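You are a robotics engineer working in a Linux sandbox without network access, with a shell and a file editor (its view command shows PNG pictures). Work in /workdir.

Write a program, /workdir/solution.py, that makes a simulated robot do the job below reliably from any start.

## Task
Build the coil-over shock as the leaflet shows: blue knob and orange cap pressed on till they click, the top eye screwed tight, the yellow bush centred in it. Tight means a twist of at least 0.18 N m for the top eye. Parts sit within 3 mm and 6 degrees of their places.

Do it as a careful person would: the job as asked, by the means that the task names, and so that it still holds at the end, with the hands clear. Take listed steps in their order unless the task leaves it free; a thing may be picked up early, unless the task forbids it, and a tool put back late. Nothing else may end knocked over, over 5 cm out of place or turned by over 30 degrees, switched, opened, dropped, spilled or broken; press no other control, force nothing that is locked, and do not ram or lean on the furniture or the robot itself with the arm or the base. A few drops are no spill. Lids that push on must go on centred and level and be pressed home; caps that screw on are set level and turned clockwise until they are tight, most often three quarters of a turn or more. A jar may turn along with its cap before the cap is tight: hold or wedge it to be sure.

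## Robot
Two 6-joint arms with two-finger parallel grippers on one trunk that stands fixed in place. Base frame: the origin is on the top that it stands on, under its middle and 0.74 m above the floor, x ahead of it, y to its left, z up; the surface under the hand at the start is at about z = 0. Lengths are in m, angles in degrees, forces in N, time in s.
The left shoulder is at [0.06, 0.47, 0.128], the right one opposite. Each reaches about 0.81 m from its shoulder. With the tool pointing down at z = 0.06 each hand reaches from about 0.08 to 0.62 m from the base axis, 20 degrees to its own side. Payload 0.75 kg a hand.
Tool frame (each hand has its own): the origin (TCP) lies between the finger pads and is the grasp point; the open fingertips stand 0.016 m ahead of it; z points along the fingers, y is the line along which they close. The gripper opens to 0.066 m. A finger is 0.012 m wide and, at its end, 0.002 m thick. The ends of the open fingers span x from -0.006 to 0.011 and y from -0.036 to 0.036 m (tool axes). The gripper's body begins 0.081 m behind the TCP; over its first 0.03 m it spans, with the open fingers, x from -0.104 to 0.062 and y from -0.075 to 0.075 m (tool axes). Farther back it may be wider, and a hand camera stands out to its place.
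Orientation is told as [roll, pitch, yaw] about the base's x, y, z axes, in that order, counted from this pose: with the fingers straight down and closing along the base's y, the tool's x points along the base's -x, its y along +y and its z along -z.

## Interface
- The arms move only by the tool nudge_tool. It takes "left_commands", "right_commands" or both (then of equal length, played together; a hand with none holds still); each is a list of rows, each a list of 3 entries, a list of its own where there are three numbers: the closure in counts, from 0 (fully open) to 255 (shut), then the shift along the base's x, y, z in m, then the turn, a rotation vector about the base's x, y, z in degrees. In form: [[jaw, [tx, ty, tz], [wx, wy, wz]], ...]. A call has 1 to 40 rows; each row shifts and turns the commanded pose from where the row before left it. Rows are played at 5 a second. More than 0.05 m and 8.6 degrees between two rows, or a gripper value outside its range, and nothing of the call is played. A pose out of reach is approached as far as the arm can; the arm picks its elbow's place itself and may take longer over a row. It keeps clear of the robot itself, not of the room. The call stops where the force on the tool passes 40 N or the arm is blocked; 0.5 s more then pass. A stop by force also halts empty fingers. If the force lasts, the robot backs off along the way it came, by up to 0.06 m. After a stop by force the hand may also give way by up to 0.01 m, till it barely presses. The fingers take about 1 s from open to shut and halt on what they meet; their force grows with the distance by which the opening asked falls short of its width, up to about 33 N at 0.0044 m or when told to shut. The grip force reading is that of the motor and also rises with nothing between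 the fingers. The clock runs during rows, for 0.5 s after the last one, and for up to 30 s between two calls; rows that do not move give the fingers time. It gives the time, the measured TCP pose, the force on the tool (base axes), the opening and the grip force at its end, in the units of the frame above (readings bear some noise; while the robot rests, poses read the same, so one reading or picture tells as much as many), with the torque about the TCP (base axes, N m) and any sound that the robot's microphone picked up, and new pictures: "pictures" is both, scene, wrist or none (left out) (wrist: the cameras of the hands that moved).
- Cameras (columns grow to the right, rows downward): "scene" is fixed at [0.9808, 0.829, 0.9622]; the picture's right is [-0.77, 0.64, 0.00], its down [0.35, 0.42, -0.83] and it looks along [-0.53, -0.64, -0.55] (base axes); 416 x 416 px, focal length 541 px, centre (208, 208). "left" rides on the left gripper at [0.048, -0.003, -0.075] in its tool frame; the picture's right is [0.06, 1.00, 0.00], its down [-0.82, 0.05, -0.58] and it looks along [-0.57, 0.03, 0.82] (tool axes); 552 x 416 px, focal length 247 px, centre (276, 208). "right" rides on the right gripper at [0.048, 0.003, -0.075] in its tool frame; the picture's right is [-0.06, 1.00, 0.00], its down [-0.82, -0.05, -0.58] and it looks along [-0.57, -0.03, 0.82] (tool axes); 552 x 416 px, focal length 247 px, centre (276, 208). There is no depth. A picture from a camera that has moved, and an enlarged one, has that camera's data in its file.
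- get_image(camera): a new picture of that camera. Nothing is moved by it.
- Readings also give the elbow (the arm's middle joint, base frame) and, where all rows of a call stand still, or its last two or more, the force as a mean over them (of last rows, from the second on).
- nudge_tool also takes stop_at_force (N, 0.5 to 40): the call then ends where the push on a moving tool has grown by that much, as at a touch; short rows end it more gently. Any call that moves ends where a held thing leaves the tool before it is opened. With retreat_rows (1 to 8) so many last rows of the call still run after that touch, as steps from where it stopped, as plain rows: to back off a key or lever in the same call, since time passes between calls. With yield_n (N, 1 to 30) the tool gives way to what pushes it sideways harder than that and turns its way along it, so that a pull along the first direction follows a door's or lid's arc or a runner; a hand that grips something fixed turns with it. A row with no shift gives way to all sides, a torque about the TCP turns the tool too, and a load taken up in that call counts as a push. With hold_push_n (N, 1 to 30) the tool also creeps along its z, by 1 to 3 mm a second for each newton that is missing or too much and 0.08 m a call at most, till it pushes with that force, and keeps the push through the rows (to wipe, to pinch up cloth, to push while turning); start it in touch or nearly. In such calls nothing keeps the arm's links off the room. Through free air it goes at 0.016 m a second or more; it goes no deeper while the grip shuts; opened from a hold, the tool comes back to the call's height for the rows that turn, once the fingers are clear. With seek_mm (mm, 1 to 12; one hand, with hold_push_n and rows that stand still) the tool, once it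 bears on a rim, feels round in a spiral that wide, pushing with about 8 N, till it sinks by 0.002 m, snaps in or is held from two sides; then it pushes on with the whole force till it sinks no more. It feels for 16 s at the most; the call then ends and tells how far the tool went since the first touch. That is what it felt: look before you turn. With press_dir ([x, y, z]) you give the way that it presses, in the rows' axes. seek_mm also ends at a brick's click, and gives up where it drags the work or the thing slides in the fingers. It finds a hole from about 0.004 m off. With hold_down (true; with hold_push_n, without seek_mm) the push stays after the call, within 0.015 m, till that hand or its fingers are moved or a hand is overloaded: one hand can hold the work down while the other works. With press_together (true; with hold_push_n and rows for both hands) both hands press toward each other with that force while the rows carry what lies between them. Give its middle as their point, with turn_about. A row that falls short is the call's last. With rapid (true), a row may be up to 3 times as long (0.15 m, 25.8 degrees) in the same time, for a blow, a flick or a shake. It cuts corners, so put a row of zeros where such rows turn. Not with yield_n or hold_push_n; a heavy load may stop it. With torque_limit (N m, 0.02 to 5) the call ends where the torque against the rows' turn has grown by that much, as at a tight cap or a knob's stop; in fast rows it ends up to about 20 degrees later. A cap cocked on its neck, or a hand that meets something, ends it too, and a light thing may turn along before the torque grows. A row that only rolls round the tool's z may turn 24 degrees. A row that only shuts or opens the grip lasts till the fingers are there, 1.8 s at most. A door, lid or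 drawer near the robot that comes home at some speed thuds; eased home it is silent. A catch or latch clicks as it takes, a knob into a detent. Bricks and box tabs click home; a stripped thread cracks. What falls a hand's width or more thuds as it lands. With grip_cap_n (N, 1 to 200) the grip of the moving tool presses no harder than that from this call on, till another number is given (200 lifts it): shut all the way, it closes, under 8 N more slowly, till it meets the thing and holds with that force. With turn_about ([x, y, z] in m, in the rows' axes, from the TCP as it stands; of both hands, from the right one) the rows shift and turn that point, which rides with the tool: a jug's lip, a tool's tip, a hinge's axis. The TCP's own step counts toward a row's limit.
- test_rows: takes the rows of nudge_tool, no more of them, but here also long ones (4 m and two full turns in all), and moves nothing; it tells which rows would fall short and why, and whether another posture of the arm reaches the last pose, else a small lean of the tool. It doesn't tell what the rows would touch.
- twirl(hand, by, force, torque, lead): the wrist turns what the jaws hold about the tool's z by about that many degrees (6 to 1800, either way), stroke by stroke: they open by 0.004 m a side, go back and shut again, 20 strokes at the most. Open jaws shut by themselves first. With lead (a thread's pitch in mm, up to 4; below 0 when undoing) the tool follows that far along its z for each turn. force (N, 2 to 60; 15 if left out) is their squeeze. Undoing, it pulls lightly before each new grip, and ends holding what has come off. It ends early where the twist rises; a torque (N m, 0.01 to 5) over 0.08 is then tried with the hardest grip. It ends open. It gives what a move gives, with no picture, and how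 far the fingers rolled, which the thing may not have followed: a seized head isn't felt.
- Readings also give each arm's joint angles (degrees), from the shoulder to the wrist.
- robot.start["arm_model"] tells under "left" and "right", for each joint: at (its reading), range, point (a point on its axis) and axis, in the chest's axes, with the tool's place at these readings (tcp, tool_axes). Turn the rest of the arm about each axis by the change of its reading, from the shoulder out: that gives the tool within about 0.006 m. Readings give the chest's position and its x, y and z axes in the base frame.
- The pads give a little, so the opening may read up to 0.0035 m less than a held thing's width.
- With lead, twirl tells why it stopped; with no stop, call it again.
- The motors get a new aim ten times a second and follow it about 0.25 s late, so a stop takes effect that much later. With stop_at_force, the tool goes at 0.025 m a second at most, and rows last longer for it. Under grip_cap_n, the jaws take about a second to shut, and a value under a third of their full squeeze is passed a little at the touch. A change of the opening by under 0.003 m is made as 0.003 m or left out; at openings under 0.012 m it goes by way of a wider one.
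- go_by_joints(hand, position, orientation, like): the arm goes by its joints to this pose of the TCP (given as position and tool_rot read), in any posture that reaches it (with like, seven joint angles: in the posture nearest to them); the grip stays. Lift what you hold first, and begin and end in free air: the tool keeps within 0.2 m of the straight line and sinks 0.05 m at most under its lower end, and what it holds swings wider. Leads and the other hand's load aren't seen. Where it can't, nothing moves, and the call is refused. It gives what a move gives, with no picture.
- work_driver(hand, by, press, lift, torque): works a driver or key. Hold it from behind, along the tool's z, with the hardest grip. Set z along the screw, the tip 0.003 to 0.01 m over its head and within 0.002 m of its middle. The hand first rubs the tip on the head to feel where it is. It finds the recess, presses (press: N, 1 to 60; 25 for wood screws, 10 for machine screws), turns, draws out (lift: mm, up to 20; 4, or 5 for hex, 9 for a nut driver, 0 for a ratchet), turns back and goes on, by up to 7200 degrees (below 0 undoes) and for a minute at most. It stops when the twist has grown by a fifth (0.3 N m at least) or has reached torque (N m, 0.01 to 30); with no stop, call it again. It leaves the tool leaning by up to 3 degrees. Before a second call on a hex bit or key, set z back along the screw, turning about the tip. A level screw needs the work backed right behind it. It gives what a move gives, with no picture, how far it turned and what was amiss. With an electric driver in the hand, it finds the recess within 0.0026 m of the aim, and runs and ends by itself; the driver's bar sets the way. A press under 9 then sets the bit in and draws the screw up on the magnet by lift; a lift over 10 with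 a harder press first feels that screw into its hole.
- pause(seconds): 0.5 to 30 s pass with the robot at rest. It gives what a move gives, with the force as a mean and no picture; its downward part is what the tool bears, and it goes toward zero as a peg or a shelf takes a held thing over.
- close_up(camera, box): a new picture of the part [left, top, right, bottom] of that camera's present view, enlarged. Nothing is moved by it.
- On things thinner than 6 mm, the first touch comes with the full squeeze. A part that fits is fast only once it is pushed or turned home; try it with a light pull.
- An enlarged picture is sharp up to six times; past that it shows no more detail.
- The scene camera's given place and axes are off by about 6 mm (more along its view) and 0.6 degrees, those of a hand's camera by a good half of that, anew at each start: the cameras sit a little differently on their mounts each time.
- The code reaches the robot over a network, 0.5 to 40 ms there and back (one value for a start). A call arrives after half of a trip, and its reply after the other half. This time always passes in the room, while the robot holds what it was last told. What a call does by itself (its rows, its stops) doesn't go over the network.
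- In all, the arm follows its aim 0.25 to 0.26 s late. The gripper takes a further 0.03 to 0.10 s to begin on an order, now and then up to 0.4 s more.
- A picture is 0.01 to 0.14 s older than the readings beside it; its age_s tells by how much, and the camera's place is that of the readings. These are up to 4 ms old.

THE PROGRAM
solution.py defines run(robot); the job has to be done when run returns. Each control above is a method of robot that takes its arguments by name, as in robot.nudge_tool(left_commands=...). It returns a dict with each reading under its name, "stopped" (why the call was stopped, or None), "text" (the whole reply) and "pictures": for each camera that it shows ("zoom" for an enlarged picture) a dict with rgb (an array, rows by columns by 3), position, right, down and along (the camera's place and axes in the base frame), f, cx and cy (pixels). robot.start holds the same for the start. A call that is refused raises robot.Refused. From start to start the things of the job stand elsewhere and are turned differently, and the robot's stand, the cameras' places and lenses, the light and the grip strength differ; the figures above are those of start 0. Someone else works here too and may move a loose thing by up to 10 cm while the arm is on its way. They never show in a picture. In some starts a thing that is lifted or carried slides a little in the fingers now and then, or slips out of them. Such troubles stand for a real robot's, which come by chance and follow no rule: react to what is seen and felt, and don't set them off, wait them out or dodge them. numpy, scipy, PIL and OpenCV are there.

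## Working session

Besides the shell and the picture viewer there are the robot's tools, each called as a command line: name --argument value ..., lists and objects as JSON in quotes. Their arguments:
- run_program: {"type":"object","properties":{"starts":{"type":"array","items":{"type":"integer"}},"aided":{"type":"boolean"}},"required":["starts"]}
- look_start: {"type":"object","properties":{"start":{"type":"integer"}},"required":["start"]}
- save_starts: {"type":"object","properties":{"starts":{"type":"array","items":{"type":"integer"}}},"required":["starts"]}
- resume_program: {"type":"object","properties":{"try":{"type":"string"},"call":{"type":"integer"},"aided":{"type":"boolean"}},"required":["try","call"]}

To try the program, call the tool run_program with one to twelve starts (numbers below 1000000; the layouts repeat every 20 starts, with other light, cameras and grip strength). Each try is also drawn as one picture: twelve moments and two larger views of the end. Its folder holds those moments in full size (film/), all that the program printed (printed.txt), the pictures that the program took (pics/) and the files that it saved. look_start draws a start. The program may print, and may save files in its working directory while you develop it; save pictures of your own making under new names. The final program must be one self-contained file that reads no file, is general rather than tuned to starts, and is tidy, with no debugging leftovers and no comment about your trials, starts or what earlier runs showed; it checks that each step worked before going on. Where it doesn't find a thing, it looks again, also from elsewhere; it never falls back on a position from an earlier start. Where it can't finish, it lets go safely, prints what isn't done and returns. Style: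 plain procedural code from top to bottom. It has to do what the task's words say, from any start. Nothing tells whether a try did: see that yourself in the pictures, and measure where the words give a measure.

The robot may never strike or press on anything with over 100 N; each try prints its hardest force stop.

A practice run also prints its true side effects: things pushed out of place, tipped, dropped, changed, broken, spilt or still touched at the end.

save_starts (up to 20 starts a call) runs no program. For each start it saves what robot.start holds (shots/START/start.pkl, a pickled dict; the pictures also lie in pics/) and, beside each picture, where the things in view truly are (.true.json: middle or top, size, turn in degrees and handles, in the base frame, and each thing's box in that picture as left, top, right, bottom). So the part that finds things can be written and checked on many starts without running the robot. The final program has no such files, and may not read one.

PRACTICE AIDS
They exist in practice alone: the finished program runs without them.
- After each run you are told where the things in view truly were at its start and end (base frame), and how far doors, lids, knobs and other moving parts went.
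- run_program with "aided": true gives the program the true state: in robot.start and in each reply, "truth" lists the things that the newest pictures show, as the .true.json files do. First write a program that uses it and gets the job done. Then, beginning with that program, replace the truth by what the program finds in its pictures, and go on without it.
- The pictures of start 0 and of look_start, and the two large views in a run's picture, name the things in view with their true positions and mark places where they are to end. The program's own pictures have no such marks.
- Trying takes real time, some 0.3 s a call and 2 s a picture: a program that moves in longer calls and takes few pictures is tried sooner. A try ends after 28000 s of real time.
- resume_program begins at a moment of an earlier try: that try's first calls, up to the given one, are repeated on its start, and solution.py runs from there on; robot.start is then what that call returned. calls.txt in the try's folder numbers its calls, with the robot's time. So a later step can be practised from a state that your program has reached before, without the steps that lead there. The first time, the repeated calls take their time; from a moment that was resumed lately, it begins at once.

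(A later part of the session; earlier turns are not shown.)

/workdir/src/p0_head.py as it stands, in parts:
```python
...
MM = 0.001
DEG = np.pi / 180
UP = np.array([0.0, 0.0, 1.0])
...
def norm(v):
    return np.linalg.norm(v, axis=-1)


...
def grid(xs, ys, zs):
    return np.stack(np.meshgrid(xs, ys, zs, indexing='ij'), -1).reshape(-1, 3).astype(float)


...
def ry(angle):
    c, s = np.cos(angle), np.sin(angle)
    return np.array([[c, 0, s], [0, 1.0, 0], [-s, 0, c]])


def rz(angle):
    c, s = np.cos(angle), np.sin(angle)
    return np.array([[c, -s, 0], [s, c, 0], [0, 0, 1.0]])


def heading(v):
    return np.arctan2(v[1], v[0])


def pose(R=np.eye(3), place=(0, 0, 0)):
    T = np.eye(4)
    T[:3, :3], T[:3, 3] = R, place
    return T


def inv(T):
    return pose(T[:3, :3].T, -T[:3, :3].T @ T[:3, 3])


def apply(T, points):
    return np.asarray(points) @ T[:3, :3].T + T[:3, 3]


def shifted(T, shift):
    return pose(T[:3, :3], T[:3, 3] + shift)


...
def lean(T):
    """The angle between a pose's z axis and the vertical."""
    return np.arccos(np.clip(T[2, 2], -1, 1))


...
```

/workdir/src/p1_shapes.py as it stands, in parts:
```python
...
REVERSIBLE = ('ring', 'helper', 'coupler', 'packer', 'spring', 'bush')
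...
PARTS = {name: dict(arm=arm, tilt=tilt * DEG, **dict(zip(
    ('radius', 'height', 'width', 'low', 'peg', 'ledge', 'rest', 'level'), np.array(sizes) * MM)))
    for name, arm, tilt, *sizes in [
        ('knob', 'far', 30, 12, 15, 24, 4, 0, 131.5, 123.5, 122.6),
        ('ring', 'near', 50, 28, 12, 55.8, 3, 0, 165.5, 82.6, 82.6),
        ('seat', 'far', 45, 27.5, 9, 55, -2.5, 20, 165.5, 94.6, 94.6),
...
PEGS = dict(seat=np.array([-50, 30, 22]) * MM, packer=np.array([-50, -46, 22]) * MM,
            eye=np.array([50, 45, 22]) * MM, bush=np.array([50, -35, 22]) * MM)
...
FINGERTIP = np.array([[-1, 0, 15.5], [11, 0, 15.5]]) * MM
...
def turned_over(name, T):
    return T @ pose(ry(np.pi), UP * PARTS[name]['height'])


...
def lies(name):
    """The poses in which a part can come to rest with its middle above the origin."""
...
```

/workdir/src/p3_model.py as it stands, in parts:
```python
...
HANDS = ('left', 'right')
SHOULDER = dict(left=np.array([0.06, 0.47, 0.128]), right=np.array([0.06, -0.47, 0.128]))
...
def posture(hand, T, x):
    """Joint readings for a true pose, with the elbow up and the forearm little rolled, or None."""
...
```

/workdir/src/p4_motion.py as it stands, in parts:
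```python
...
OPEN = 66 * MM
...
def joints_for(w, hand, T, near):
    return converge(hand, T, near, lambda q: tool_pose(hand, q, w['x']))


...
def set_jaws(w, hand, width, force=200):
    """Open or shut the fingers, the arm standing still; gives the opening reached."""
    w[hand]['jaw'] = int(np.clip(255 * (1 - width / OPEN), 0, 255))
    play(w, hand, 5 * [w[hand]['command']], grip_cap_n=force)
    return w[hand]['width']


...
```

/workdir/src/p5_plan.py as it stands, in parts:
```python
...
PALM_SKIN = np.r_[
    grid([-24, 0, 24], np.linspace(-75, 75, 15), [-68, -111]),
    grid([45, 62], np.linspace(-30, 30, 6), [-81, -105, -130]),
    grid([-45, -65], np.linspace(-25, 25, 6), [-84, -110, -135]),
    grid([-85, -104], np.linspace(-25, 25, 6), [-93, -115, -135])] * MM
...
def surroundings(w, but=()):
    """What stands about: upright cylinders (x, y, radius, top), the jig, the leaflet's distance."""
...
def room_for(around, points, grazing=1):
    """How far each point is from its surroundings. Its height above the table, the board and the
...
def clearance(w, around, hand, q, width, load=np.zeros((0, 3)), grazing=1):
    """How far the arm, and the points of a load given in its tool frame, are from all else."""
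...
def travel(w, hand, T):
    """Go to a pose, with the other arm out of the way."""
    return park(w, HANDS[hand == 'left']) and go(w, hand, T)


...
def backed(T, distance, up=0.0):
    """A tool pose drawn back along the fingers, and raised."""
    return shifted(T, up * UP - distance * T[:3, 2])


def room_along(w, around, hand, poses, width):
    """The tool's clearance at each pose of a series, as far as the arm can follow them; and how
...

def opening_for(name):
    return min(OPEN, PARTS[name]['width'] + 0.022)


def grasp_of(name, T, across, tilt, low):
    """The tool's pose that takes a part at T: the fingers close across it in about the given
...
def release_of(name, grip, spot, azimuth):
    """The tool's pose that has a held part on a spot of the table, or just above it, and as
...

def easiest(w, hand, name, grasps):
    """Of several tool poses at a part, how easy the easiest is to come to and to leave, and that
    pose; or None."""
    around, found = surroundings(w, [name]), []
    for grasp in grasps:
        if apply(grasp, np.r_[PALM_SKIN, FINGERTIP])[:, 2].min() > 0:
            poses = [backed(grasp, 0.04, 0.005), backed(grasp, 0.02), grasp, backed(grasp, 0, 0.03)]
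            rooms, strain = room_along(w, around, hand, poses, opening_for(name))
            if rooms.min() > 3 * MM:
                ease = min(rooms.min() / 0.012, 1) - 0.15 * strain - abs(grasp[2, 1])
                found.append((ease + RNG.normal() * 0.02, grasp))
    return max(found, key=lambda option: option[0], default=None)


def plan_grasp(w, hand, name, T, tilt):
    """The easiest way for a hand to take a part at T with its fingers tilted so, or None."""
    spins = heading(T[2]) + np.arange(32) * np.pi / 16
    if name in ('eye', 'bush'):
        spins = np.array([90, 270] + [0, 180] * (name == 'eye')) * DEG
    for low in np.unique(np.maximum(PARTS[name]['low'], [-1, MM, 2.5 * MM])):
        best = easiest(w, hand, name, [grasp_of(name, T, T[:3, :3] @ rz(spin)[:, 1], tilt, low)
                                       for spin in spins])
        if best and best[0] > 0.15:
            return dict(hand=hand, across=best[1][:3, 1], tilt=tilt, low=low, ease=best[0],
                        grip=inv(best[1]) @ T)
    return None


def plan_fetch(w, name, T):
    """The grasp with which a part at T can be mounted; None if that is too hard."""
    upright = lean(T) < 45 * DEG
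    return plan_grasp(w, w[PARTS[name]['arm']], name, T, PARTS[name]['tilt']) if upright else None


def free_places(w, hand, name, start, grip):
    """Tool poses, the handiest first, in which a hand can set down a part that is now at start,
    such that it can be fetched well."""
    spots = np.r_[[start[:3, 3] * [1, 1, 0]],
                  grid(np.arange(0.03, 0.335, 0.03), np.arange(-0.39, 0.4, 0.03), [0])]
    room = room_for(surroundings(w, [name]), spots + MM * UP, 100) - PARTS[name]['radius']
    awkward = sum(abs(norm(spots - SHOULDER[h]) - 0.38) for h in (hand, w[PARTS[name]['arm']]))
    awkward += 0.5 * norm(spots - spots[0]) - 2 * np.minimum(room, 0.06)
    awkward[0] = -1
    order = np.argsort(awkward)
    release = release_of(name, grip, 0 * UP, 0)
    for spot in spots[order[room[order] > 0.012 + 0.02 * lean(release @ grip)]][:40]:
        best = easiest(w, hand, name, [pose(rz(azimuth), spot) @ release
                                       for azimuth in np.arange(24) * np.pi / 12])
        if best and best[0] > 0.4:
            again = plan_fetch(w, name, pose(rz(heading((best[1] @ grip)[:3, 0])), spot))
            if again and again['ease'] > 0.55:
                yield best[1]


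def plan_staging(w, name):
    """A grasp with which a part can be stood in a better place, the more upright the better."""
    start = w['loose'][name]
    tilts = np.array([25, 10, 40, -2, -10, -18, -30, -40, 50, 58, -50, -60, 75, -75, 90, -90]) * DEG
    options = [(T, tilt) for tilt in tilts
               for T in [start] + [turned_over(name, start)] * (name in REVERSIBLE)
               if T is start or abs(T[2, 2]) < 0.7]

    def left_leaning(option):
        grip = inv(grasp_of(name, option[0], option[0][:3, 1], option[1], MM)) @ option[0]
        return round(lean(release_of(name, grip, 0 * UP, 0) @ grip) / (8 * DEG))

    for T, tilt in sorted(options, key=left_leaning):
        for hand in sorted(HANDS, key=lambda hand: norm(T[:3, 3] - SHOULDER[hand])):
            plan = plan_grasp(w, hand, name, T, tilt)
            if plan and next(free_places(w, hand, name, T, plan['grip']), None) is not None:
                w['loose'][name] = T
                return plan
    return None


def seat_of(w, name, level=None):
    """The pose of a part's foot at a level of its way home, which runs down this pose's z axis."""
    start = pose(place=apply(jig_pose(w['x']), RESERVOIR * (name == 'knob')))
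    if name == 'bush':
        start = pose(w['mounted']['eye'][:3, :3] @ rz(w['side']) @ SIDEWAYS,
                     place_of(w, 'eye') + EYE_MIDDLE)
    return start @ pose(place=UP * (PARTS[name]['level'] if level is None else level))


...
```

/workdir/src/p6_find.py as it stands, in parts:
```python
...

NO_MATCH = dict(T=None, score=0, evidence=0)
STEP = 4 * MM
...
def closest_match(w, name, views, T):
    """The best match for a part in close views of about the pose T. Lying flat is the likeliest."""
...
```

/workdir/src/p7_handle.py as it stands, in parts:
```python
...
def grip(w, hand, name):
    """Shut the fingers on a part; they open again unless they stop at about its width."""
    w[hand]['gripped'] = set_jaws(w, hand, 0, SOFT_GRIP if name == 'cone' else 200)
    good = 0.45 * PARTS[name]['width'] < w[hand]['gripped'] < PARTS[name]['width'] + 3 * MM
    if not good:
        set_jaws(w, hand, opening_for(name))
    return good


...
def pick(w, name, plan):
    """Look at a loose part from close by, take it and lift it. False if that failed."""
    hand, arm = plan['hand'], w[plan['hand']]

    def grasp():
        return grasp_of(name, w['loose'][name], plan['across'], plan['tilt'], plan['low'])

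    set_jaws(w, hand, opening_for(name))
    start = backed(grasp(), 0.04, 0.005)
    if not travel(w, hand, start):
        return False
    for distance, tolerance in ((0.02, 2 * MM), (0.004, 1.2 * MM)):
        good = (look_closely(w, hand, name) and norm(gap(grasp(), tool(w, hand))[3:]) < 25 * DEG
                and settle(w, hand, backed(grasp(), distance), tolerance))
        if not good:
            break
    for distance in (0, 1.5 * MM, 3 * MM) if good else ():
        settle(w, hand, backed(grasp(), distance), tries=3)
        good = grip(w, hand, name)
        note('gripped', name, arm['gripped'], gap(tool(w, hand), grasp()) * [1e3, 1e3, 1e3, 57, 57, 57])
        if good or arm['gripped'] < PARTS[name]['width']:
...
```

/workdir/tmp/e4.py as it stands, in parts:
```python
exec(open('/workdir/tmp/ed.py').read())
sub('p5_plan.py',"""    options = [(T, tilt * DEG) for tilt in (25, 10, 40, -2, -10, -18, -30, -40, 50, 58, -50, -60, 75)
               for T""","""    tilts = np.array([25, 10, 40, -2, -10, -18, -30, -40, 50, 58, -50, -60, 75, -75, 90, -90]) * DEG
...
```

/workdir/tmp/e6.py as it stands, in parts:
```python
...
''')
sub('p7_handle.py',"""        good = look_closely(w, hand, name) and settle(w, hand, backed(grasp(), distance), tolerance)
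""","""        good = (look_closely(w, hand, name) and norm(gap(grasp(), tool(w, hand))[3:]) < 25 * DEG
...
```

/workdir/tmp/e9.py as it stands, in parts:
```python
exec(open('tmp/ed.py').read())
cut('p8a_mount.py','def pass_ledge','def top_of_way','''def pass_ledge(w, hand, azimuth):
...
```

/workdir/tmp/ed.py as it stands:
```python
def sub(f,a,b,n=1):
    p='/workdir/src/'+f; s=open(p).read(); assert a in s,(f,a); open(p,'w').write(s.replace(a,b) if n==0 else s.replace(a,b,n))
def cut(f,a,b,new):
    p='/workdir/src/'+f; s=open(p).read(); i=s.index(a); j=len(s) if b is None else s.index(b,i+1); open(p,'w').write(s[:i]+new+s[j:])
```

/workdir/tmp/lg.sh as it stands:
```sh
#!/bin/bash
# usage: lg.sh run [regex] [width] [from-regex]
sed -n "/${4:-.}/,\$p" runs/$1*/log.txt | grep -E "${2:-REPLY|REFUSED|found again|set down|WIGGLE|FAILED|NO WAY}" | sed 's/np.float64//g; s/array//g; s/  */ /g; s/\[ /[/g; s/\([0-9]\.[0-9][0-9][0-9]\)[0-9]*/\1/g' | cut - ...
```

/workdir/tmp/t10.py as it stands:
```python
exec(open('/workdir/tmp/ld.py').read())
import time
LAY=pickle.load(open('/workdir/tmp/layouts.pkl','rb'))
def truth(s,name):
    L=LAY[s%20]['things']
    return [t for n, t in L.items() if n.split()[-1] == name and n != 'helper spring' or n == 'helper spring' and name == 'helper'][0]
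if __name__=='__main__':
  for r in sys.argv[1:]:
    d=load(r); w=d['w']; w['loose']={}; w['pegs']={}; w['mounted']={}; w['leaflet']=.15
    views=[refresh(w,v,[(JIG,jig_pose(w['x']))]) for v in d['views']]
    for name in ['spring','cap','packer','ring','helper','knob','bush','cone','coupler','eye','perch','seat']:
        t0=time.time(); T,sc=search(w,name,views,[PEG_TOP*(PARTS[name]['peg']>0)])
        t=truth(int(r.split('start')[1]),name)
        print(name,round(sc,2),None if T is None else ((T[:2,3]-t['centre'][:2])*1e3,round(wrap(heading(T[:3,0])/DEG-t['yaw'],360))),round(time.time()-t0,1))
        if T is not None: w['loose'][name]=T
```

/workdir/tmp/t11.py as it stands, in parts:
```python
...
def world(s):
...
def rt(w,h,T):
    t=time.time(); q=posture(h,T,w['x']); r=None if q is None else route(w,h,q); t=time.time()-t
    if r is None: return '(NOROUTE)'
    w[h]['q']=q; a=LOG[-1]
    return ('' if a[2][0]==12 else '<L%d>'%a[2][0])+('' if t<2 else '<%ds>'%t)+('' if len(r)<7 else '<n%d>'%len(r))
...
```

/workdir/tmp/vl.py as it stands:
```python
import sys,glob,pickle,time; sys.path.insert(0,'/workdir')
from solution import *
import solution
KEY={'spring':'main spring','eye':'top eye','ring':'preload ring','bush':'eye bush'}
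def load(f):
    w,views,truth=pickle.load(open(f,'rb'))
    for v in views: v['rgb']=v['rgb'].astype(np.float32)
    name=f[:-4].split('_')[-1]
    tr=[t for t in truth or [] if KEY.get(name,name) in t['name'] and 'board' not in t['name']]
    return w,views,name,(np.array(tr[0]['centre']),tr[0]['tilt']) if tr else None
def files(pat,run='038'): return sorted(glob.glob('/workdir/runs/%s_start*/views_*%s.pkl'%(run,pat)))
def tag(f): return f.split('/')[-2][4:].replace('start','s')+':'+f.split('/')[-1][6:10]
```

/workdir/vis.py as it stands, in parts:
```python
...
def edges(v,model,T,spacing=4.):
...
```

```bash
cd /workdir && rm resume.txt; tmp/lg.sh 039_start76 'REPLY|REFUSED|found again|set down|WIGGLE|FAILED|gripped|plan |astray|STEP' 150 'STEP cone' | sed -n '26,36p'; grep -E "found (cone|spring|perch)" runs/039_start76/log.txt; cat > tmp/t20.py <<'E'
exec(open('/workdir/tmp/vl.py').read())
np.set_printoptions(precision=1,suppress=True,linewidth=200)
w,s=pickle.load(open(glob.glob('/workdir/runs/039_start76/state_cone_*.pkl')[0],'rb'))
print({n:(T[:3,3]*1e3).round().tolist() for n,T in w['loose'].items()}, len(w['right']['refused']), w['x'][19:38][6:9]*1e3)
T=w['loose']['cone']
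for but in (['cone'],['cone','spring']):
  around=surroundings(w,but)
  for tilt in (35,25,10,-2,-18,50):
    row=[]
    for spin in np.arange(16)*np.pi/8:
        g=grasp_of('cone',T,rz(spin)[:,1],tilt*DEG,4*MM)
        rooms,strain=room_along(w,around,'right',[backed(g, 0.04, 0.005), backed(g, 0.02), g, backed(g, 0, 0.03)],opening_for('cone'))
        row.append('  . ' if rooms.min()==-1 else '%4d'%(rooms.min()*1e3))
    print(tilt,''.join(row))
E
python3 tmp/t20.py
```

```text
 726.0 c537 astray spring 1.331 [99.12 -181.08 51. ]
 749.9 c548 found again cone 1.422 (([80.67, -345.26, 15. ]), (0.0))
 749.9 c548 plan cone 0 {'hand': 'right', 'across': ([-0.98, 0.2 , 0. ]), 'tilt': (-0.174), 'low': (0.004), 'ease': (0.579), 'grip': ([[-0.19, -0.97, 
 765.9 c557 gripped cone 0.029 [-0.72 -1.06 -1.16 -0.21 0.02 0.23]
 767.8 c559 set down cone [0.27 -0.18 0. ] 0.469
 776.9 c565 plan cone 2 {'hand': 'right', 'across': ([0.96, 0.26, 0. ]), 'tilt': 0.610, 'low': (0.004), 'ease': (0.800), 'grip': ([[-0.46, 0.68, -0.57
 790.8 c576 gripped cone 0.029 [-0.03 -1.43 -1.08 -0.05 0.11 -0.14]
 792.7 c578 ======== STEP heldcone
 817.5 c598 ======== STEP oncone
 817.5 c600 ======== STEP spring
 817.5 c600 plan spring 2 {'hand': 'right', 'across': ([-1. , 0.04, 0. ]), 'tilt': 0.523, 'low': (0.078), 'ease': (0.973), 'grip': ([[-0.87, -0. , -0.
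  22.9 c29 found spring 1.3129 [  52.32 -244.61    0.  ]
  22.9 c29 found cone 1.3865 [  78.8  -346.61    0.  ]
  22.9 c29 found perch 1.5187 [ 154.91 -270.74    0.  ]
{'eye': [-20.0, 283.0, 22.0], 'bush': [60.0, 294.0, 22.0], 'spring': [52.0, -245.0, 0.0], 'cone': [79.0, -347.0, 0.0], 'perch': [155.0, -271.0, 0.0]} 0 [-1.5  0.5  0.3]
35  -29 -46  .   .   .   .  -52 -31 -16 -11  .   .   .   .  -17 -17
25  -29 -46  .   .   .   .  -52 -32 -24 -13  .   .   .   .  -11 -20
10  -29 -39 -30 -36 -34 -34 -37 -31 -29 -19 -27  .   .  -35 -14 -29
-2  -29 -21 -15 -10  -8 -14 -21 -29 -28 -33 -28  .   .  -38 -30 -31
-18  -24 -16 -11   0 -19 -17 -14 -20 -29 -46  .   .   .   .  -52 -31
50  -24 -46  .   .   .   .  -52 -30  .   .   .   .   .   .   .  -16
35  -29 -46  .   .   .   .  -52 -31 -16 -11  .   .   .   .   -9 -16
25  -29 -46  .   .   .   .  -52 -32 -24 -13  .   .   .   .  -11 -20
10  -29 -39 -30 -36 -34 -34 -37 -31 -29 -19 -27  .   .  -35 -14 -29
-2  -29 -21 -15 -10  -8 -14 -21 -29 -28 -33 -28  .   .  -38 -30 -31
-18  -24 -16  -4   6   8  -1 -14 -20 -29 -46  .   .   .   .  -52 -31
50  -24 -46  .   .   .   .  -52 -30  .   .   .   .   .   .   .  -13
```

```bash
cd /workdir && cat > tmp/e10.py <<'E'
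exec(open('tmp/ed.py').read())
sub('p5_plan.py','''    such that it can be fetched well."""
''','''    such that it can be fetched well and is out of the way of the part whose turn it is."""
''')
sub('p5_plan.py','''    awkward = sum(abs(norm(spots''','''    if name != w['to do'][0] in w['loose']:
        room = np.minimum(room, norm(spots - w['loose'][w['to do'][0]][:3, 3]) - 0.16)
    awkward = sum(abs(norm(spots''')
E
python3 tmp/e10.py; python3 build.py; for r in 1 3 6 17; do echo s$r; tmp/lg.sh 038_start$r/../038_start$r/../038_start$r 'CHECK|plan eye|FAILED|RECOV|DROPPED' 120 'STEP eye' 2>/dev/null| head -8; done; sed -n '/STEP eye/,$p' runs/038_start17/log.txt | grep -E 'CHECK|plan eye|FAILED|RECOV|DROPPED' | cut -c1-150 | head -5;  sed -n '/STEP eye/,$p' runs/038_start1/log.txt | grep -E 'CHECK|plan eye|FAILED|RECOV|DROPPED' | cut -c1-150 | head -5; ls runs/038*/views*close_eye*; cat tmp/t12.py
```

```text
2322 lines; long: 
s1
2455.4 c1717 plan eye 2 {'hand': 'left', 'across': ([-0.03, 1. , 0. ]), 'tilt': 0.610, 'low': (0.026), 'ease': (0.744), 
2478.7 c1731 DROPPED eye 0.22 [49. 136. 176.] from post 243
2509.1 c1751 CHECK eye (([67., 141., 23.]), 81) TRUE (([67., 144., 25.]), 81)
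2509.1 c1751 plan eye 0 None
2556.9 c1775 plan eye 0 None
2578.8 c1794 plan eye 0 None
2601.1 c1814 plan eye 0 None
2622.2 c1832 plan eye 0 None
s3
2256.0 c1617 plan eye 2 {'hand': 'right', 'across': ([0.17, -0.98, 0. ]), 'tilt': 0.610, 'low': (0.026), 'ease': (0.793)
2281.6 c1636 DROPPED eye 0.43 [283. -16. 174.] from post 154
2314.7 c1660 CHECK eye (([321., -168., 12.]), 79) TRUE (([319., -171., 15.]), 81)
2314.7 c1660 plan eye 0 {'hand': 'right', 'across': ([-1. , 0.02, -0.01]), 'tilt': (1.570), 'low': (0.026), 'ease': (0.2
2390.1 c1705 CHECK eye (([116., -188., 24.]), 0) TRUE (([115., -193., 24.]), 0)
2390.1 c1705 plan eye 2 {'hand': 'right', 'across': ([0.49, -0.87, 0. ]), 'tilt': 0.610, 'low': (0.026), 'ease': (0.775)
2425.9 c1719 RECOVERED eye
s6
3035.1 c1896 plan eye 2 {'hand': 'left', 'across': ([-0.91, -0.41, 0. ]), 'tilt': 0.610, 'low': (0.026), 'ease': (0.741)
3060.2 c1914 DROPPED eye 0.39 [-11. 190. 202.] from post 310
3091.2 c1936 CHECK eye (([-49., 187., 11.]), 81) TRUE None
3091.2 c1936 plan eye 0 None
3138.1 c1957 plan eye 0 None
3155.7 c1973 plan eye 0 None
3173.3 c1989 plan eye 0 None
3191.2 c2005 plan eye 0 None
s17
2455.4 c1717 plan eye 2 {'hand': 'left', 'across': ([-0.03, 1. , 0. ]), 'tilt': 0.610, 'low': (0.026), 'ease': (0.744), 
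2478.7 c1731 DROPPED eye 0.22 [49. 136. 176.] from post 243
2509.1 c1751 CHECK eye (([67., 141., 23.]), 81) TRUE (([67., 144., 25.]), 81)
2509.1 c1751 plan eye 0 None
2556.9 c1775 plan eye 0 None
2578.8 c1794 plan eye 0 None
2601.1 c1814 plan eye 0 None
2622.2 c1832 plan eye 0 None
2455.4 c1717 plan eye 2 {'hand': 'left', 'across': array([-0.03,  1.  ,  0.  ]), 'tilt': 0.6108652381980153, 'low': np.float64(0.026000000000000002), 
2478.7 c1731 DROPPED eye 0.22 [ 49. 136. 176.] from post 243
2509.1 c1751 CHECK eye (array([ 67., 141.,  23.]), 81) TRUE (array([ 67., 144.,  25.]), 81)
2509.1 c1751 plan eye 0 None
2556.9 c1775 plan eye 0 None
runs/038_start17/views_1751_close_eye.pkl
runs/038_start3/views_1660_close_eye.pkl
runs/038_start3/views_1705_close_eye.pkl
runs/038_start6/views_1936_close_eye.pkl
exec(open('/workdir/tmp/t11.py').read().split("if __name__=='__main__'")[0]+"\n") if 0 else None
src=open('/workdir/tmp/t11.py').read(); exec(src[:src.rindex("if __name__")])
R=np.random.default_rng(int(sys.argv[1]))
for name in ('knob','seat','helper','cap','packer','cone','spring','perch','eye','ring'):
  for kind in ('side','over'):
    L=[T for T in lies(name) if (abs(T[2,2])<0.1 if kind=='side' else T[2,2]<-0.9)]
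    if not L or (name,kind) in(('eye','over'),('cone','over')): continue
    out=[]
    for k in range(6):
        s=R.integers(20); w=world(s)
        for n in PARTS:
            if n==name: break
            del w['loose'][n]
        while True:
            p=np.r_[w['x'][44:46],0]+np.r_[R.normal(size=2)*[0.08,0.15],0]
            if room_for(surroundings(w,[name]),p[None]+MM*UP,100)[0]>max(PARTS[name]['radius'],PARTS[name]['height']/2) and p[0]>-0.05: break
        T=pose(rz(R.random()*6.3),p)@L[R.integers(len(L))]; w['loose'][name]=T
        t=time.time(); st=plan_staging(w,name); t=time.time()-t
        if not st: out.append('NONE%s %ds'%((p*100).round()[:2],t)); continue
        T=w['loose'][name]; h=st['hand']; Rl=next(free_places(w,h,name,T,st['grip'])); G=T@inv(st['grip'])
        w[h].update(held=name,grip=st['grip'],width=PARTS[name]['width'],q=posture(h,backed(G,0,0.032),w['x'])); del w['loose'][name]
        out.append('%d>%d%s %ds'%(st['tilt']/DEG,lean(Rl@st['grip'])/DEG,rt(w,h,shifted(Rl,0.03*UP)),t))
    print(name,kind,' | '.join(out),flush=True)
```

```bash
cd /workdir && cat > tmp/t20.py <<'E'
exec(open('/workdir/tmp/vl.py').read())
solution.note=lambda *a:None
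np.set_printoptions(precision=2,suppress=True,linewidth=200)
for f,p in (('runs/038_start17/views_1751_close_eye.pkl',(67,141,23)),('runs/038_start6/views_1936_close_eye.pkl',(-49,187,11))):
    w,views,name,tr=load(f)
    m=closest_match(w,'eye',views,pose(place=np.array(p)*MM-[0,0,0.0235])@pose(place=[0,0,.0235])@pose(ry(1.5))@pose(place=[0,0,-.0235]))
    for yaw in range(8):
        m2=closest_match(w,'eye',views,pose(rz(yaw*np.pi/4),np.array(p)*MM)@pose(ry(1.5))@pose(place=[0,0,-.0235]))
        if m2['evidence']>m['evidence']: m=m2
        if m['score']>1.2: break
    T=m['T']; print(f,m['score'],T[:3],{n:(T[:3,3]*1e3).round().tolist() for n,T in w['loose'].items()},w['x'][44:47],w['board'][:2,3])
    w['loose']['eye']=T
    around=surroundings(w,['eye'])
    for hand in HANDS:
      for tilt in (50,58,75,90,105,120):
        row=[]
        for spin in np.arange(4)*np.pi/2:
            g=grasp_of('eye',T,T[:3,:3]@rz(spin)[:,1],tilt*DEG,26*MM)
            if apply(g, np.r_[PALM_SKIN, FINGERTIP])[:, 2].min()<0: row.append('  _ '); continue
            rooms,strain=room_along(w,around,hand,[backed(g, 0.04, 0.005), backed(g, 0.02), g, backed(g, 0, 0.03)],opening_for('eye'))
            row.append(' %s/%.1f'%((rooms*1e3).round(),strain))
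            g=grasp_of('eye',T,T[:3,:3]@rz(spin+np.pi)[:,1],-tilt*DEG,26*MM)
            rooms,strain=room_along(w,around,hand,[backed(g, 0.04, 0.005), backed(g, 0.02), g, backed(g, 0, 0.03)],opening_for('eye'))
            row.append(' neg %s/%.1f'%((rooms*1e3).round(),strain))
        print(hand,tilt,''.join(r for r in row if '_' not in r).replace('-1000.','X'))
E
python3 tmp/t20.py 2>&1 | cut -c1-220
```

```text
runs/038_start17/views_1751_close_eye.pkl 1.292361598330944 [[ 0.15  0.21  0.97  0.04]
 [-0.04  0.98 -0.21  0.15]
 [-0.99 -0.    0.15  0.02]] {'bush': [69.0, 263.0, 22.0], 'knob': [234.0, -160.0, 0.0], 'ring': [231.0, -27.0, -0.0], 'seat': [279.0, 145.0, 0.0], 'coupler': [201.0, 96.0, 0.0], 'packer': [331.0, 240.0, -0.0], 'helper': 
left 50  [33. 11. -6. 24.]/0.9 neg [33. 11. -6. 24.]/1.7
left 58  [37. 14. -5. 25.]/0.9 neg [37. 14. -5. 25.]/1.6
left 75  [43. 18. -1. 29.]/0.7 neg [43. 18. -1. 29.]/1.1
left 90  [44. 19.  0. 30.]/0.9 neg [44. 19.  0. 30.]/1.0
left 105  [41. 18.  0. 29.]/1.5 neg [41. 18.  0. 29.]/1.1
left 120  [35. 15.  0. 29.]/1.9 neg [ 8.  8.  0. 26.]/1.2
right 50  [X X X X]/0.0 neg [X X X X]/0.0
right 58  [X X X X]/0.0 neg [X X X X]/0.0
right 75  [X X X X]/0.0 neg [X X X X]/0.0
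right 90  [X X X X]/0.0 neg [X X X X]/0.0
right 105  [X X X X]/0.0 neg [X X X X]/0.0
right 120  [X X X X]/0.0 neg [X X X X]/0.0
runs/038_start6/views_1936_close_eye.pkl 1.3114163019043836 [[ 0.14 -0.4  -0.91 -0.03]
 [ 0.06  0.92 -0.39  0.2 ]
 [ 0.99  0.01  0.15  0.01]] {'bush': [64.0, 280.0, 22.0], 'ring': [328.0, -241.0, -0.0], 'seat': [304.0, 189.0, -0.0], 'helper': [30.0, -89.0, -0.0], 'cap': [211.0, 86.0, -6.0], 'coupler': [328.0, 55.0, -0.0], 'packer': 
left 50  [-85. -89. -89. -74.]/0.4 neg [-39. -42. -43. -27.]/1.6
left 58  [-64. -70. -74. -58.]/0.4 neg [-20. -26. -29. -14.]/1.5
left 75  [-15. -26. -35. -20.]/0.3 neg [22. 10.  2. 17.]/1.3
left 90  [31. 16.  3. 18.]/0.7 neg [32. 17.  4. 20.]/1.4
left 105  [41. 22.  6. 22.]/1.4 neg [41. 22.  6. 22.]/1.6
left 120  [32. 26.  9. 25.]/2.2 neg [28.  8. -2. 22.]/1.8
right 50  [X X X X]/0.0 neg [X X X X]/0.0
right 58  [X X X X]/0.0 neg [X X X X]/0.0
right 75  [X X X X]/0.0 neg [X X X X]/0.0
right 90  [X X X X]/0.0 neg [X X X X]/0.0
right 105  [X X X X]/0.0 neg [X X X X]/0.0
right 120  [X X X X]/0.0 neg [X X X X]/0.0
```

```bash
cd /workdir && cat > tmp/e11.py <<'E'
exec(open('tmp/ed.py').read())
sub('p5_plan.py','''def opening_for(name):
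    return min(OPEN, PARTS[name]['width'] + 0.022)''','''def opening_for(name, tight=False):
    return min(OPEN, PARTS[name]['width'] + (0.011 if tight else 0.022))''')
sub('p5_plan.py','def easiest(w, hand, name, grasps):','def easiest(w, hand, name, grasps, opening):')
sub('p5_plan.py','room_along(w, around, hand, poses, opening_for(name))','room_along(w, around, hand, poses, opening)')
cut('p5_plan.py','def plan_grasp','def plan_fetch','''def plan_grasp(w, hand, name, T, tilt, tight=False):
    """The easiest way for a hand to take a part at T with its fingers tilted so, or None. In a
    tight spot the fingers open less, and an awkward way will do."""
    opening, spins = opening_for(name, tight), heading(T[2]) + np.arange(32) * np.pi / 16
    if name in ('eye', 'bush'):
        spins = np.array([90, 270] + [0, 180] * (name == 'eye')) * DEG
    for low in np.unique(np.maximum(PARTS[name]['low'], [-1, MM, 2.5 * MM])):
        grasps = [grasp_of(name, T, T[:3, :3] @ rz(spin)[:, 1], tilt, low) for spin in spins]
        ease, grasp = easiest(w, hand, name, grasps, opening)
        if ease > (-0.2 if tight else 0.15):
            return dict(hand=hand, across=grasp[:3, 1], tilt=tilt, low=low, opening=opening,
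                        ease=ease, grip=inv(grasp) @ T)
    return None


''')
sub('p5_plan.py','''    """Of several tool poses at a part, how easy the easiest is to come to and to leave, and that
    pose; or None."""''','''    """Of several tool poses at a part, how easy the easiest is to come to and to leave, and that
    pose."""''')
sub('p5_plan.py','key=lambda option: option[0], default=None)','key=lambda option: option[0], default=(-np.inf, None))')
cut('p5_plan.py','def free_places','def seat_of','''def free_places(w, hand, name, start, grip):
    """Tool poses, the handiest first, in which a hand can set down a part that is now at start,
    such that it can be fetched well and is out of the way of the part whose turn it is. If it has
    to tip over, it gets more room, far from the table's edges."""
    release = release_of(name, grip, 0 * UP, 0)
    tipping = lean(release @ grip)
    spots = grid(np.arange(0.03, 0.32, 0.028), np.arange(-0.39, 0.4, 0.03), [0])
    room = room_for(surroundings(w, [name]), spots + MM * UP, 100) - PARTS[name]['radius']
    if name != w['to do'][0] in w['loose']:
        room = np.minimum(room, norm(spots - w['loose'][w['to do'][0]][:3, 3]) - 0.16)
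    awkward = sum(abs(norm(spots - SHOULDER[h]) - 0.38) for h in (hand, w[PARTS[name]['arm']]))
    awkward += 0.5 * norm(spots - start[:3, 3]) - 2 * np.minimum(room, 0.06)
    awkward += 2 * tipping * abs(spots[:, 0] - 0.17)
    order = np.argsort(awkward)
    for spot in spots[order[room[order] > 0.012 + 0.02 * tipping]][:40]:
        poses = [pose(rz(azimuth), spot) @ release for azimuth in np.arange(24) * np.pi / 12]
        ease, T = easiest(w, hand, name, poses, opening_for(name))
        again = ease > 0.4 and plan_fetch(w, name, pose(rz(heading((T @ grip)[:3, 0])), spot))
        if again and again['ease'] > 0.55:
            yield T


def plan_staging(w, name):
    """A grasp with which a part can be stood in a better place, the more upright the better."""
    start = w['loose'][name]
    tilts = np.array([25, 10, 40, -2, -10, -18, -30, -40, 50, 58, -50, -60, 75, -75, 90, -90]) * DEG
    options = [(T, tilt) for tilt in tilts
               for T in [start] + [turned_over(name, start)] * (name in REVERSIBLE)
               if T is start or abs(T[2, 2]) < 0.7]

    def left_leaning(option):
        grip = inv(grasp_of(name, option[0], option[0][:3, 1], option[1], MM)) @ option[0]
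        return round(lean(release_of(name, grip, 0 * UP, 0) @ grip) / (8 * DEG))

    for tight in (False, True):
        for T, tilt in sorted(options, key=left_leaning):
            for hand in sorted(HANDS, key=lambda hand: norm(T[:3, 3] - SHOULDER[hand])):
                plan = plan_grasp(w, hand, name, T, tilt, tight)
                if plan and next(free_places(w, hand, name, T, plan['grip']), None) is not None:
                    w['loose'][name] = T
                    return plan
    return None


''')
sub('p7_handle.py','''    w[hand]['gripped'] = set_jaws(w, hand, 0, SOFT''','''    opening = w[hand]['width']
    w[hand]['gripped'] = set_jaws(w, hand, 0, SOFT''')
sub('p7_handle.py','''    if not good:
        set_jaws(w, hand, opening_for(name))
    return good''','''    if not good:
        set_jaws(w, hand, opening)
    return good''')
sub('p7_handle.py','''    set_jaws(w, hand, opening_for(name))
    start = backed''','''    set_jaws(w, hand, plan['opening'])
    start = backed''')
E
python3 tmp/e11.py; python3 build.py; sed -n 1,200p tmp/t11.py
```

```text
2325 lines; long: 
exec(open('/workdir/tmp/t10.py').read().split("if __name__")[0])
import solution
solution.note=lambda *a:None
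def world(s):
    L=LAY[s]; w=dict(x=np.zeros(len(ERRORS)),doubt=np.diag(ERRORS**2),loose={},mounted={},side=0)
    facing_=s in (1,2,3,5,7,8,11,12,13,15,18,19)
    w['x'][SLOT['jig']]=[*L['post'],-np.pi/2 if facing_ else np.pi/2]
    w['near'],w['far']=HANDS if facing_ else HANDS[::-1]
    for h in HANDS: w[h]=dict(q=np.array([0,-20,92,0,108,0])*DEG,refused=[],held=None,width=0.066)
    for name in PARTS:
        try: t=truth(s,name)
        except IndexError: t=dict(yaw=0,centre={(5,'cone'):[0.138,0.31],(5,'knob'):[0.05,0.14],(14,'packer'):[0.082,0.14]}.get((s,name),[0.3,0]))
        w['loose'][name]=pose(rz(t['yaw']*DEG),[*t['centre'][:2],0.022*(name in PEGS)])
    w['board']=w['loose']['eye']@pose(place=-PEGS['eye'])
    w['leaflet']=max(0.15,0.06+max(apply(inv(jig_pose(w['x'])),T[:3,3])[1] for T in w['loose'].values()))
    return w
import time
LOG=[]
solution.note=lambda *a:LOG.append(a)
def rt(w,h,T):
    t=time.time(); q=posture(h,T,w['x']); r=None if q is None else route(w,h,q); t=time.time()-t
    if r is None: return '(NOROUTE)'
    w[h]['q']=q; a=LOG[-1]
    return ('' if a[2][0]==12 else '<L%d>'%a[2][0])+('' if t<2 else '<%ds>'%t)+('' if len(r)<7 else '<n%d>'%len(r))
if __name__=='__main__':
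  for s in range(int(sys.argv[1]),int(sys.argv[2])):
    w=world(s); out=[]
    for name,part in PARTS.items():
        hand=w[part['arm']]; g=plan_grasp(w,hand,name,w['loose'][name],part['tilt']); T=w['loose'][name]
        o=name[:3]+':'
        if g and g['ease']>0.15: o+='%d'%(10*g['ease'])
        else:
            st=plan_staging(w,name); o+='NONE' if not st else 'S%s%d'%(st['hand'][0],st['tilt']/DEG)
            if st:
                h=st['hand']; R_=next(free_places(w,h,name,T,st['grip'])); G=T@inv(st['grip'])
                w[h].update(held=name,grip=inv(G)@T,width=part['width'],q=posture(h,backed(G,0,0.032),w['x'])); del w['loose'][name]
                o+=rt(w,h,shifted(R_,0.03*UP)); w[h]['held']=None
                T=pose(rz(heading((R_@st['grip'])[:3,0])),(R_@st['grip'])[:3,3]*[1,1,0]); w['loose'][name]=T; g=plan_grasp(w,hand,name,T,part['tilt'])
        if g:
            if name=='bush': T=pose(rz(heading(-g['across'])),T[:3,3])
            w[hand]['held']=name; w[hand]['grip']=inv(grasp_of(name,T,g['across'],g['tilt'],g['low']))@T
            del w['loose'][name]
            way=plan_way(w,hand,name)
            if not way: o+='(NO)'
            else:
                Tt=carry_pose(w,hand,way[1],way[0]); q=posture(hand,Tt,w['x']); d=(way[1]-part['rest'])*1e3
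                if d>4 and name not in('bush','seat','packer'): o+='(+%d)'%d
                if 0: o+=str((q[1:]/DEG).round().astype(int).tolist()).replace(' ','')
                if 0: o+='y%d'%round(wrap(heading((Tt@w[hand]['grip'])[:3,0])-w['x'][46],np.pi)/DEG)
                w[hand]['width']=part['width']; w[hand]['q']=posture(hand,backed(T@inv(w[hand]['grip']),0,0.032),w['x'])
                if w[hand]['q'] is None: o+='(q?)'; w[hand]['q']=np.array([0,-20,92,0,108,0])*DEG
                o+=rt(w,hand,carry_pose(w,hand,top_of_way(name),way[0]))
                yaw=heading((Tt@w[hand]['grip'])[:3,0])-25*DEG; w[hand]['q']=np.array([0,-20,92,0,108,0])*DEG
        w[hand]['held']=None; w['loose'].pop(name,None)
        w['mounted'][name]=seat_of(w,name)@pose(rz(yaw*(name=='eye')))@inv(LEADING_END[name])
        for h in HANDS: w[h].update(q=np.array([0,-20,92,0,108,0])*DEG,width=0.02)
        if name in PUSHES:
          for k in range(1+(name=='bush')):
            lv=part['rest']+(0.01 if name=='bush' else 0); p=plan_push(w,name,lv)
            if not p: o+='(NOPUSH%d)'%k
            elif route(w,p[0],posture(p[0],tool_on(seat_of(w,name,lv+0.025),p[1],p[2]),w['x'])) is None: o+='(NOPUSHROUTE%d)'%k
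            elif p[0]!=hand: o+='(other%d)'%k
            w['side']+=np.pi
        out.append(o)
    print(s,' '.join(out),flush=True)
```

```bash
cd /workdir && sed -i "s/    w\['board'\]=w\['loose'\]\['eye'\]@pose(place=-PEGS\['eye'\])/&; w['to do']=list(PARTS)/" tmp/t11.py && cat > tmp/t21.py <<'E'
# a part is moved by up to 10 cm (or lies): can it be planned, with make_room?
src=open('/workdir/tmp/t11.py').read(); exec(src[:src.rindex("if __name__")])
import collections
R=np.random.default_rng(int(sys.argv[1])); lying=len(sys.argv)>3; C=collections.Counter()
def stage(w,name,st):
    T=w['loose'][name]; h=st['hand']; Rl=next(free_places(w,h,name,T,st['grip'])); G=T@inv(st['grip'])
    w[h].update(q=np.array([0,-20,92,0,108,0])*DEG,width=st['opening']); o=rt(w,h,backed(G,0.04,0.005))
    w[h].update(held=name,grip=st['grip'],width=PARTS[name]['width'],q=posture(h,backed(G,0,0.032),w['x'])); del w['loose'][name]
    o+='/'+(rt(w,h,shifted(Rl,0.03*UP)) if w[h]['q'] is not None else 'q?'); w[h].update(held=None,q=np.array([0,-20,92,0,108,0])*DEG)
    w['loose'][name]=pose(rz(heading((Rl@st['grip'])[:3,0])),(Rl@st['grip'])[:3,3]*[1,1,0])
    return '%s%s%d>%d%s%s'%(name[:3],h[0],st['tilt']/DEG,lean(Rl@st['grip'])/DEG,'T'*(st['opening']<opening_for(name)),o)
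t0=time.time()
while time.time()-t0<float(sys.argv[2]):
    s=R.integers(20); w=world(s); name=R.choice([n for n in PARTS if (n!='bush' if lying else n not in PEGS)])
    while w['to do'][0]!=name: n=w['to do'].pop(0); del w['loose'][n]; w['mounted'][n]=seat_of(w,n)
    home=w['loose'][name][:3,3]*[1,1,0]
    while True:
        p=home+rz(R.random()*6.3)[:,0]*(0.04+0.06*R.random())
        if lying: u=R.random(); p=u*home+(1-u)*np.r_[w['x'][44:46],0]+np.r_[R.normal(size=2)*0.07,0]
        if room_for(surroundings(w,[name]),p[None]+MM*UP,100)[0]>max(PARTS[name]['radius'],lying*PARTS[name]['height']/2)+(0.002 if lying else 0.005) and p[0]>-0.06: break
    L=lies(name) if lying else [pose()]
    L=[T for T in L if abs(T[2,2])<0.1 or name not in('eye','cone')]
    w['loose'][name]=pose(rz(R.random()*6.3),p)@L[R.integers(len(L))]; out=[]; kind='dead'; l0=lean(w['loose'][name])/DEG
    for k in range(4):
        g=plan_fetch(w,name,w['loose'][name])
        if g:
            h=g['hand']; w[h].update(q=np.array([0,-20,92,0,108,0])*DEG,width=g['opening']); out.append(rt(w,h,backed(w['loose'][name]@inv(g['grip']),0.04,0.005)))
            kind='ok%d'%k; break
        st=plan_staging(w,name)
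        if st: out.append(stage(w,name,st)); continue
        other=max(set(w['loose'])-{name},key=lambda o:PARTS[o]['height']-norm(w['loose'][o][:3,3]-w['loose'][name][:3,3]),default=None)
        st=other and plan_staging(w,other)
        if not st: out.append('stuck on %s'%other); break
        out.append(stage(w,other,st))
    C[kind]+=1
    if kind not in('ok0','ok1') or 'NOROUTE' in ''.join(out) or 'q?' in ''.join(out): print(s,name,(p*1e3).round()[:2],round(l0),kind,' '.join(out),flush=True)
print(dict(C))
E
(OMP_NUM_THREADS=1 python3 tmp/t21.py 0 520 > tmp/o1 2>&1 & OMP_NUM_THREADS=1 python3 tmp/t21.py 1 480 lying > tmp/o2 2>&1; wait); cat tmp/o1; echo; cat tmp/o2
```

```text
Traceback (most recent call last):
  File "/workdir/tmp/t21.py", line 23, in <module>
    w['loose'][name]=pose(rz(R.random()*6.3),p)@L[R.integers(len(L))]; out=[]; kind='dead'; l0=lean(w['loose'][name])/DEG
                                                  ~~~~~~~~~~^^^^^^^^
  File "numpy/random/_generator.pyx", line 677, in numpy.random._generator.Generator.integers
  File "numpy/random/_bounded_integers.pyx", line 1334, in numpy.random._bounded_integers._rand_int64
ValueError: high <= 0

Traceback (most recent call last):
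  File "/workdir/tmp/t21.py", line 30, in <module>
    if st: out.append(stage(w,name,st)); continue
                      ~~~~~^^^^^^^^^^^
  File "/workdir/tmp/t21.py", line 11, in stage
    return '%s%s%d>%d%s%s'%(name[:3],h[0],st['tilt']/DEG,lean(Rl@st['grip'])/DEG,'T'*(st['opening']<opening_for(name)),o)
                                                                                 ~~~^^~~~~~~~~~~~~~~~~~~~~~~~~~~~~~~~~
TypeError: can't multiply sequence by non-int of type 'numpy.bool'
```

```bash
cd /workdir && sed -i "s/'T'\*(st\['opening'\]<opening_for(name))/'T'*bool(st['opening']<opening_for(name))/; s/L=\[T for T in L if abs(T\[2,2\])<0.1 or/L=[T for T in L if not lying or abs(T[2,2])<0.1 or/" tmp/t21.py
(OMP_NUM_THREADS=1 python3 tmp/t21.py 0 500 > tmp/o1 2>&1 & OMP_NUM_THREADS=1 python3 tmp/t21.py 1 460 lying > tmp/o2 2>&1; wait); cat tmp/o1; echo; cat tmp/o2
```

```text
18 knob [-13. 120.] 0 ok0 (NOROUTE)
16 cone [  42. -286.] 0 ok1 conr-10>0/(NOROUTE) 
18 knob [ 36. 154.] 0 ok0 (NOROUTE)
{'ok0': 662, 'ok1': 90}

Traceback (most recent call last):
  File "/workdir/tmp/t21.py", line 30, in <module>
    if st: out.append(stage(w,name,st)); continue
                      ~~~~~^^^^^^^^^^^
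  File "/workdir/tmp/t21.py", line 6, in stage
    T=w['loose'][name]; h=st['hand']; Rl=next(free_places(w,h,name,T,st['grip'])); G=T@inv(st['grip'])
                                         ~~~~^^^^^^^^^^^^^^^^^^^^^^^^^^^^^^^^^^^^
StopIteration
```

```bash
cd /workdir && cat > tmp/e12.py <<'E'
exec(open('tmp/ed.py').read())
sub('p7_handle.py','''    if not travel(w, hand, start):
        return False
    for distance, tolerance''','''    if not travel(w, hand, start):
        arm['refused'].append(joints_for(w, hand, start, plan['q']))
        return False
    for distance, tolerance''') if 0 else None
E
sed -i "s/Rl=next(free_places(w,h,name,T,st\['grip'\])); G=T@inv(st\['grip'\])/Rl=next((x for _ in range(5) for x in free_places(w,h,name,T,st['grip'])),None); G=T@inv(st['grip'])\n    if Rl is None: return 'NOPLACE NOROUTE'/" tmp/t21.py
(OMP_NUM_THREADS=1 python3 tmp/t21.py 2 440 lying > tmp/o1 2>&1 & OMP_NUM_THREADS=1 python3 tmp/t21.py 1 440 lying > tmp/o2 2>&1; wait); cat tmp/o1; echo; cat tmp/o2
```

```text
13 cap [-55. -96.] 90 ok1 capr-29>0(NOROUTE)/<L25><2s> 
1 knob [66. 43.] 90 ok2 hell25>0/<L15> knol75>16/ 
11 eye [ 254. -115.] 90 dead busr10>0/ busr25>0/ busr25>0/ busr25>0/
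13 cone [117. 125.] 90 ok2 sprl25>0/ conl90>28T/ 
17 coupler [-25. -80.] 90 ok1 cour-50>5<2s>/(NOROUTE) 
12 cone [75.  1.] 90 dead perl25>0/ perl25>0/ perl25>0/ perl25>0/
11 eye [ 72. -52.] 90 dead busr10>0/ busr25>0/ busr25>0/ busr25>0/
15 cap [ 30. -65.] 90 dead pacr25>0/ sprl25>0/ sprl25>0/ sprl25>0/
18 eye [241. -62.] 90 dead busr25>0/ busr25>0/ busr25>0/ busr25>0/
14 knob [ 61. -53.] 90 ok2 sprr25>0/ knor-50>6T/<L15> <4s>
2 eye [204. 127.] 90 ok3 NOPLACE NOROUTE busr25>0/ eyel-90>35T/ 
5 knob [-42.  97.] 90 ok1 knor-29>0(NOROUTE)/(NOROUTE) 
{'ok1': 116, 'ok0': 23, 'ok2': 3, 'dead': 5, 'ok3': 1}

1 cap [83. 26.] 90 dead sprl25>0/ sprl25>0/ sprl25>0/ sprl25>0/
3 cap [70. 25.] 90 dead pacr25>0/ pacr25>0/ pacr25>0/ pacr25>0/<n7>
16 eye [47. 70.] 90 dead busl25>0/ busl25>0/ busl25>0/ busl25>0/
2 seat [238.  60.] 180 ok2 sprl25>0/ seal40>85/ 
2 seat [ 56. 137.] 180 dead hell25>0/<L15><n7> sprl25>0/ sprl25>0/ sprl25>0/
2 seat [232.  97.] 180 ok3 sprl25>0/ hell25>0/ seal-18>87/<L15><n7> 
15 cone [141. 337.] 90 ok2 sprl25>0/ conl75>15/ 
8 helper [ 71. -42.] 0 ok1 helr-2>0/(NOROUTE) 
10 eye [ 25. 333.] 90 dead busl25>0/ busl25>0/ busl25>0/ busl25>0/
19 knob [299.  56.] 90 ok2 sprl25>0/ knol58>0/ 
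{'ok1': 120, 'dead': 5, 'ok0': 20, 'ok2': 3, 'ok3': 1}
```

```bash
cd /workdir && cat > tmp/t22.py <<'E'
src=open('/workdir/tmp/t11.py').read(); exec(src[:src.rindex("if __name__")])
np.set_printoptions(precision=0,suppress=True,linewidth=200)
w=world(18); w['loose']['knob']=pose(place=[0.036,0.154,0]); print(w['x'][44:47]*1e3,w['far'],{n:(T[:2,3]*1e3).round().tolist() for n,T in w['loose'].items()})
for k in range(8):
    g=plan_fetch(w,'knob',w['loose']['knob']); h=g['hand']; w[h].update(q=np.array([0,-20,92,0,108,0])*DEG,width=g['opening'])
    T=backed(w['loose']['knob']@inv(g['grip']),0.04,0.005); q=posture(h,T,w['x'])
    print(h,round(g['ease'],2),q/DEG,T[:3,3]*1e3,round(clearance(w,surroundings(w),h,q,g['opening'])*1e3),rt(w,h,T))
E
python3 tmp/t22.py
```

```text
[  160.    40. -1571.] right {'knob': [36.0, 154.0], 'ring': [33.0, 303.0], 'seat': [291.0, -200.0], 'helper': [114.0, 188.0], 'coupler': [106.0, -335.0], 'cap': [73.0, -181.0], 'packer': [215.0, -195.0], 'cone': [267.0, 348.0], 'spring': [232.0, 190.0], 'perch': [186.0, 300.0], 'eye': [299.0, -301.0], 'bush': [219.0, -295.0]}
right 0.91 [ 88.  37.  71.  17.  45. -34.] [ 43. 137.  63.] 13 <3s>
right 0.92 [ 88.  37.  71.  17.  45. -34.] [ 43. 137.  63.] 13 <2s>
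right 0.89 [ 88.  37.  71.  17.  45. -34.] [ 43. 137.  63.] 13 <3s>
right 0.91 [ 88.  37.  71.  17.  45. -34.] [ 43. 137.  63.] 13 <2s>
right 0.88 [ 88.  37.  71.  17.  45. -34.] [ 43. 137.  63.] 13 <3s>
right 0.89 [ 88.  37.  71.  17.  45. -34.] [ 43. 137.  63.] 13 <4s>
right 0.92 [ 88.  37.  71.  17.  45. -34.] [ 43. 137.  63.] 13 <4s>
right 0.9 [ 88.  37.  71.  17.  45. -34.] [ 43. 137.  63.] 13 <3s>
```

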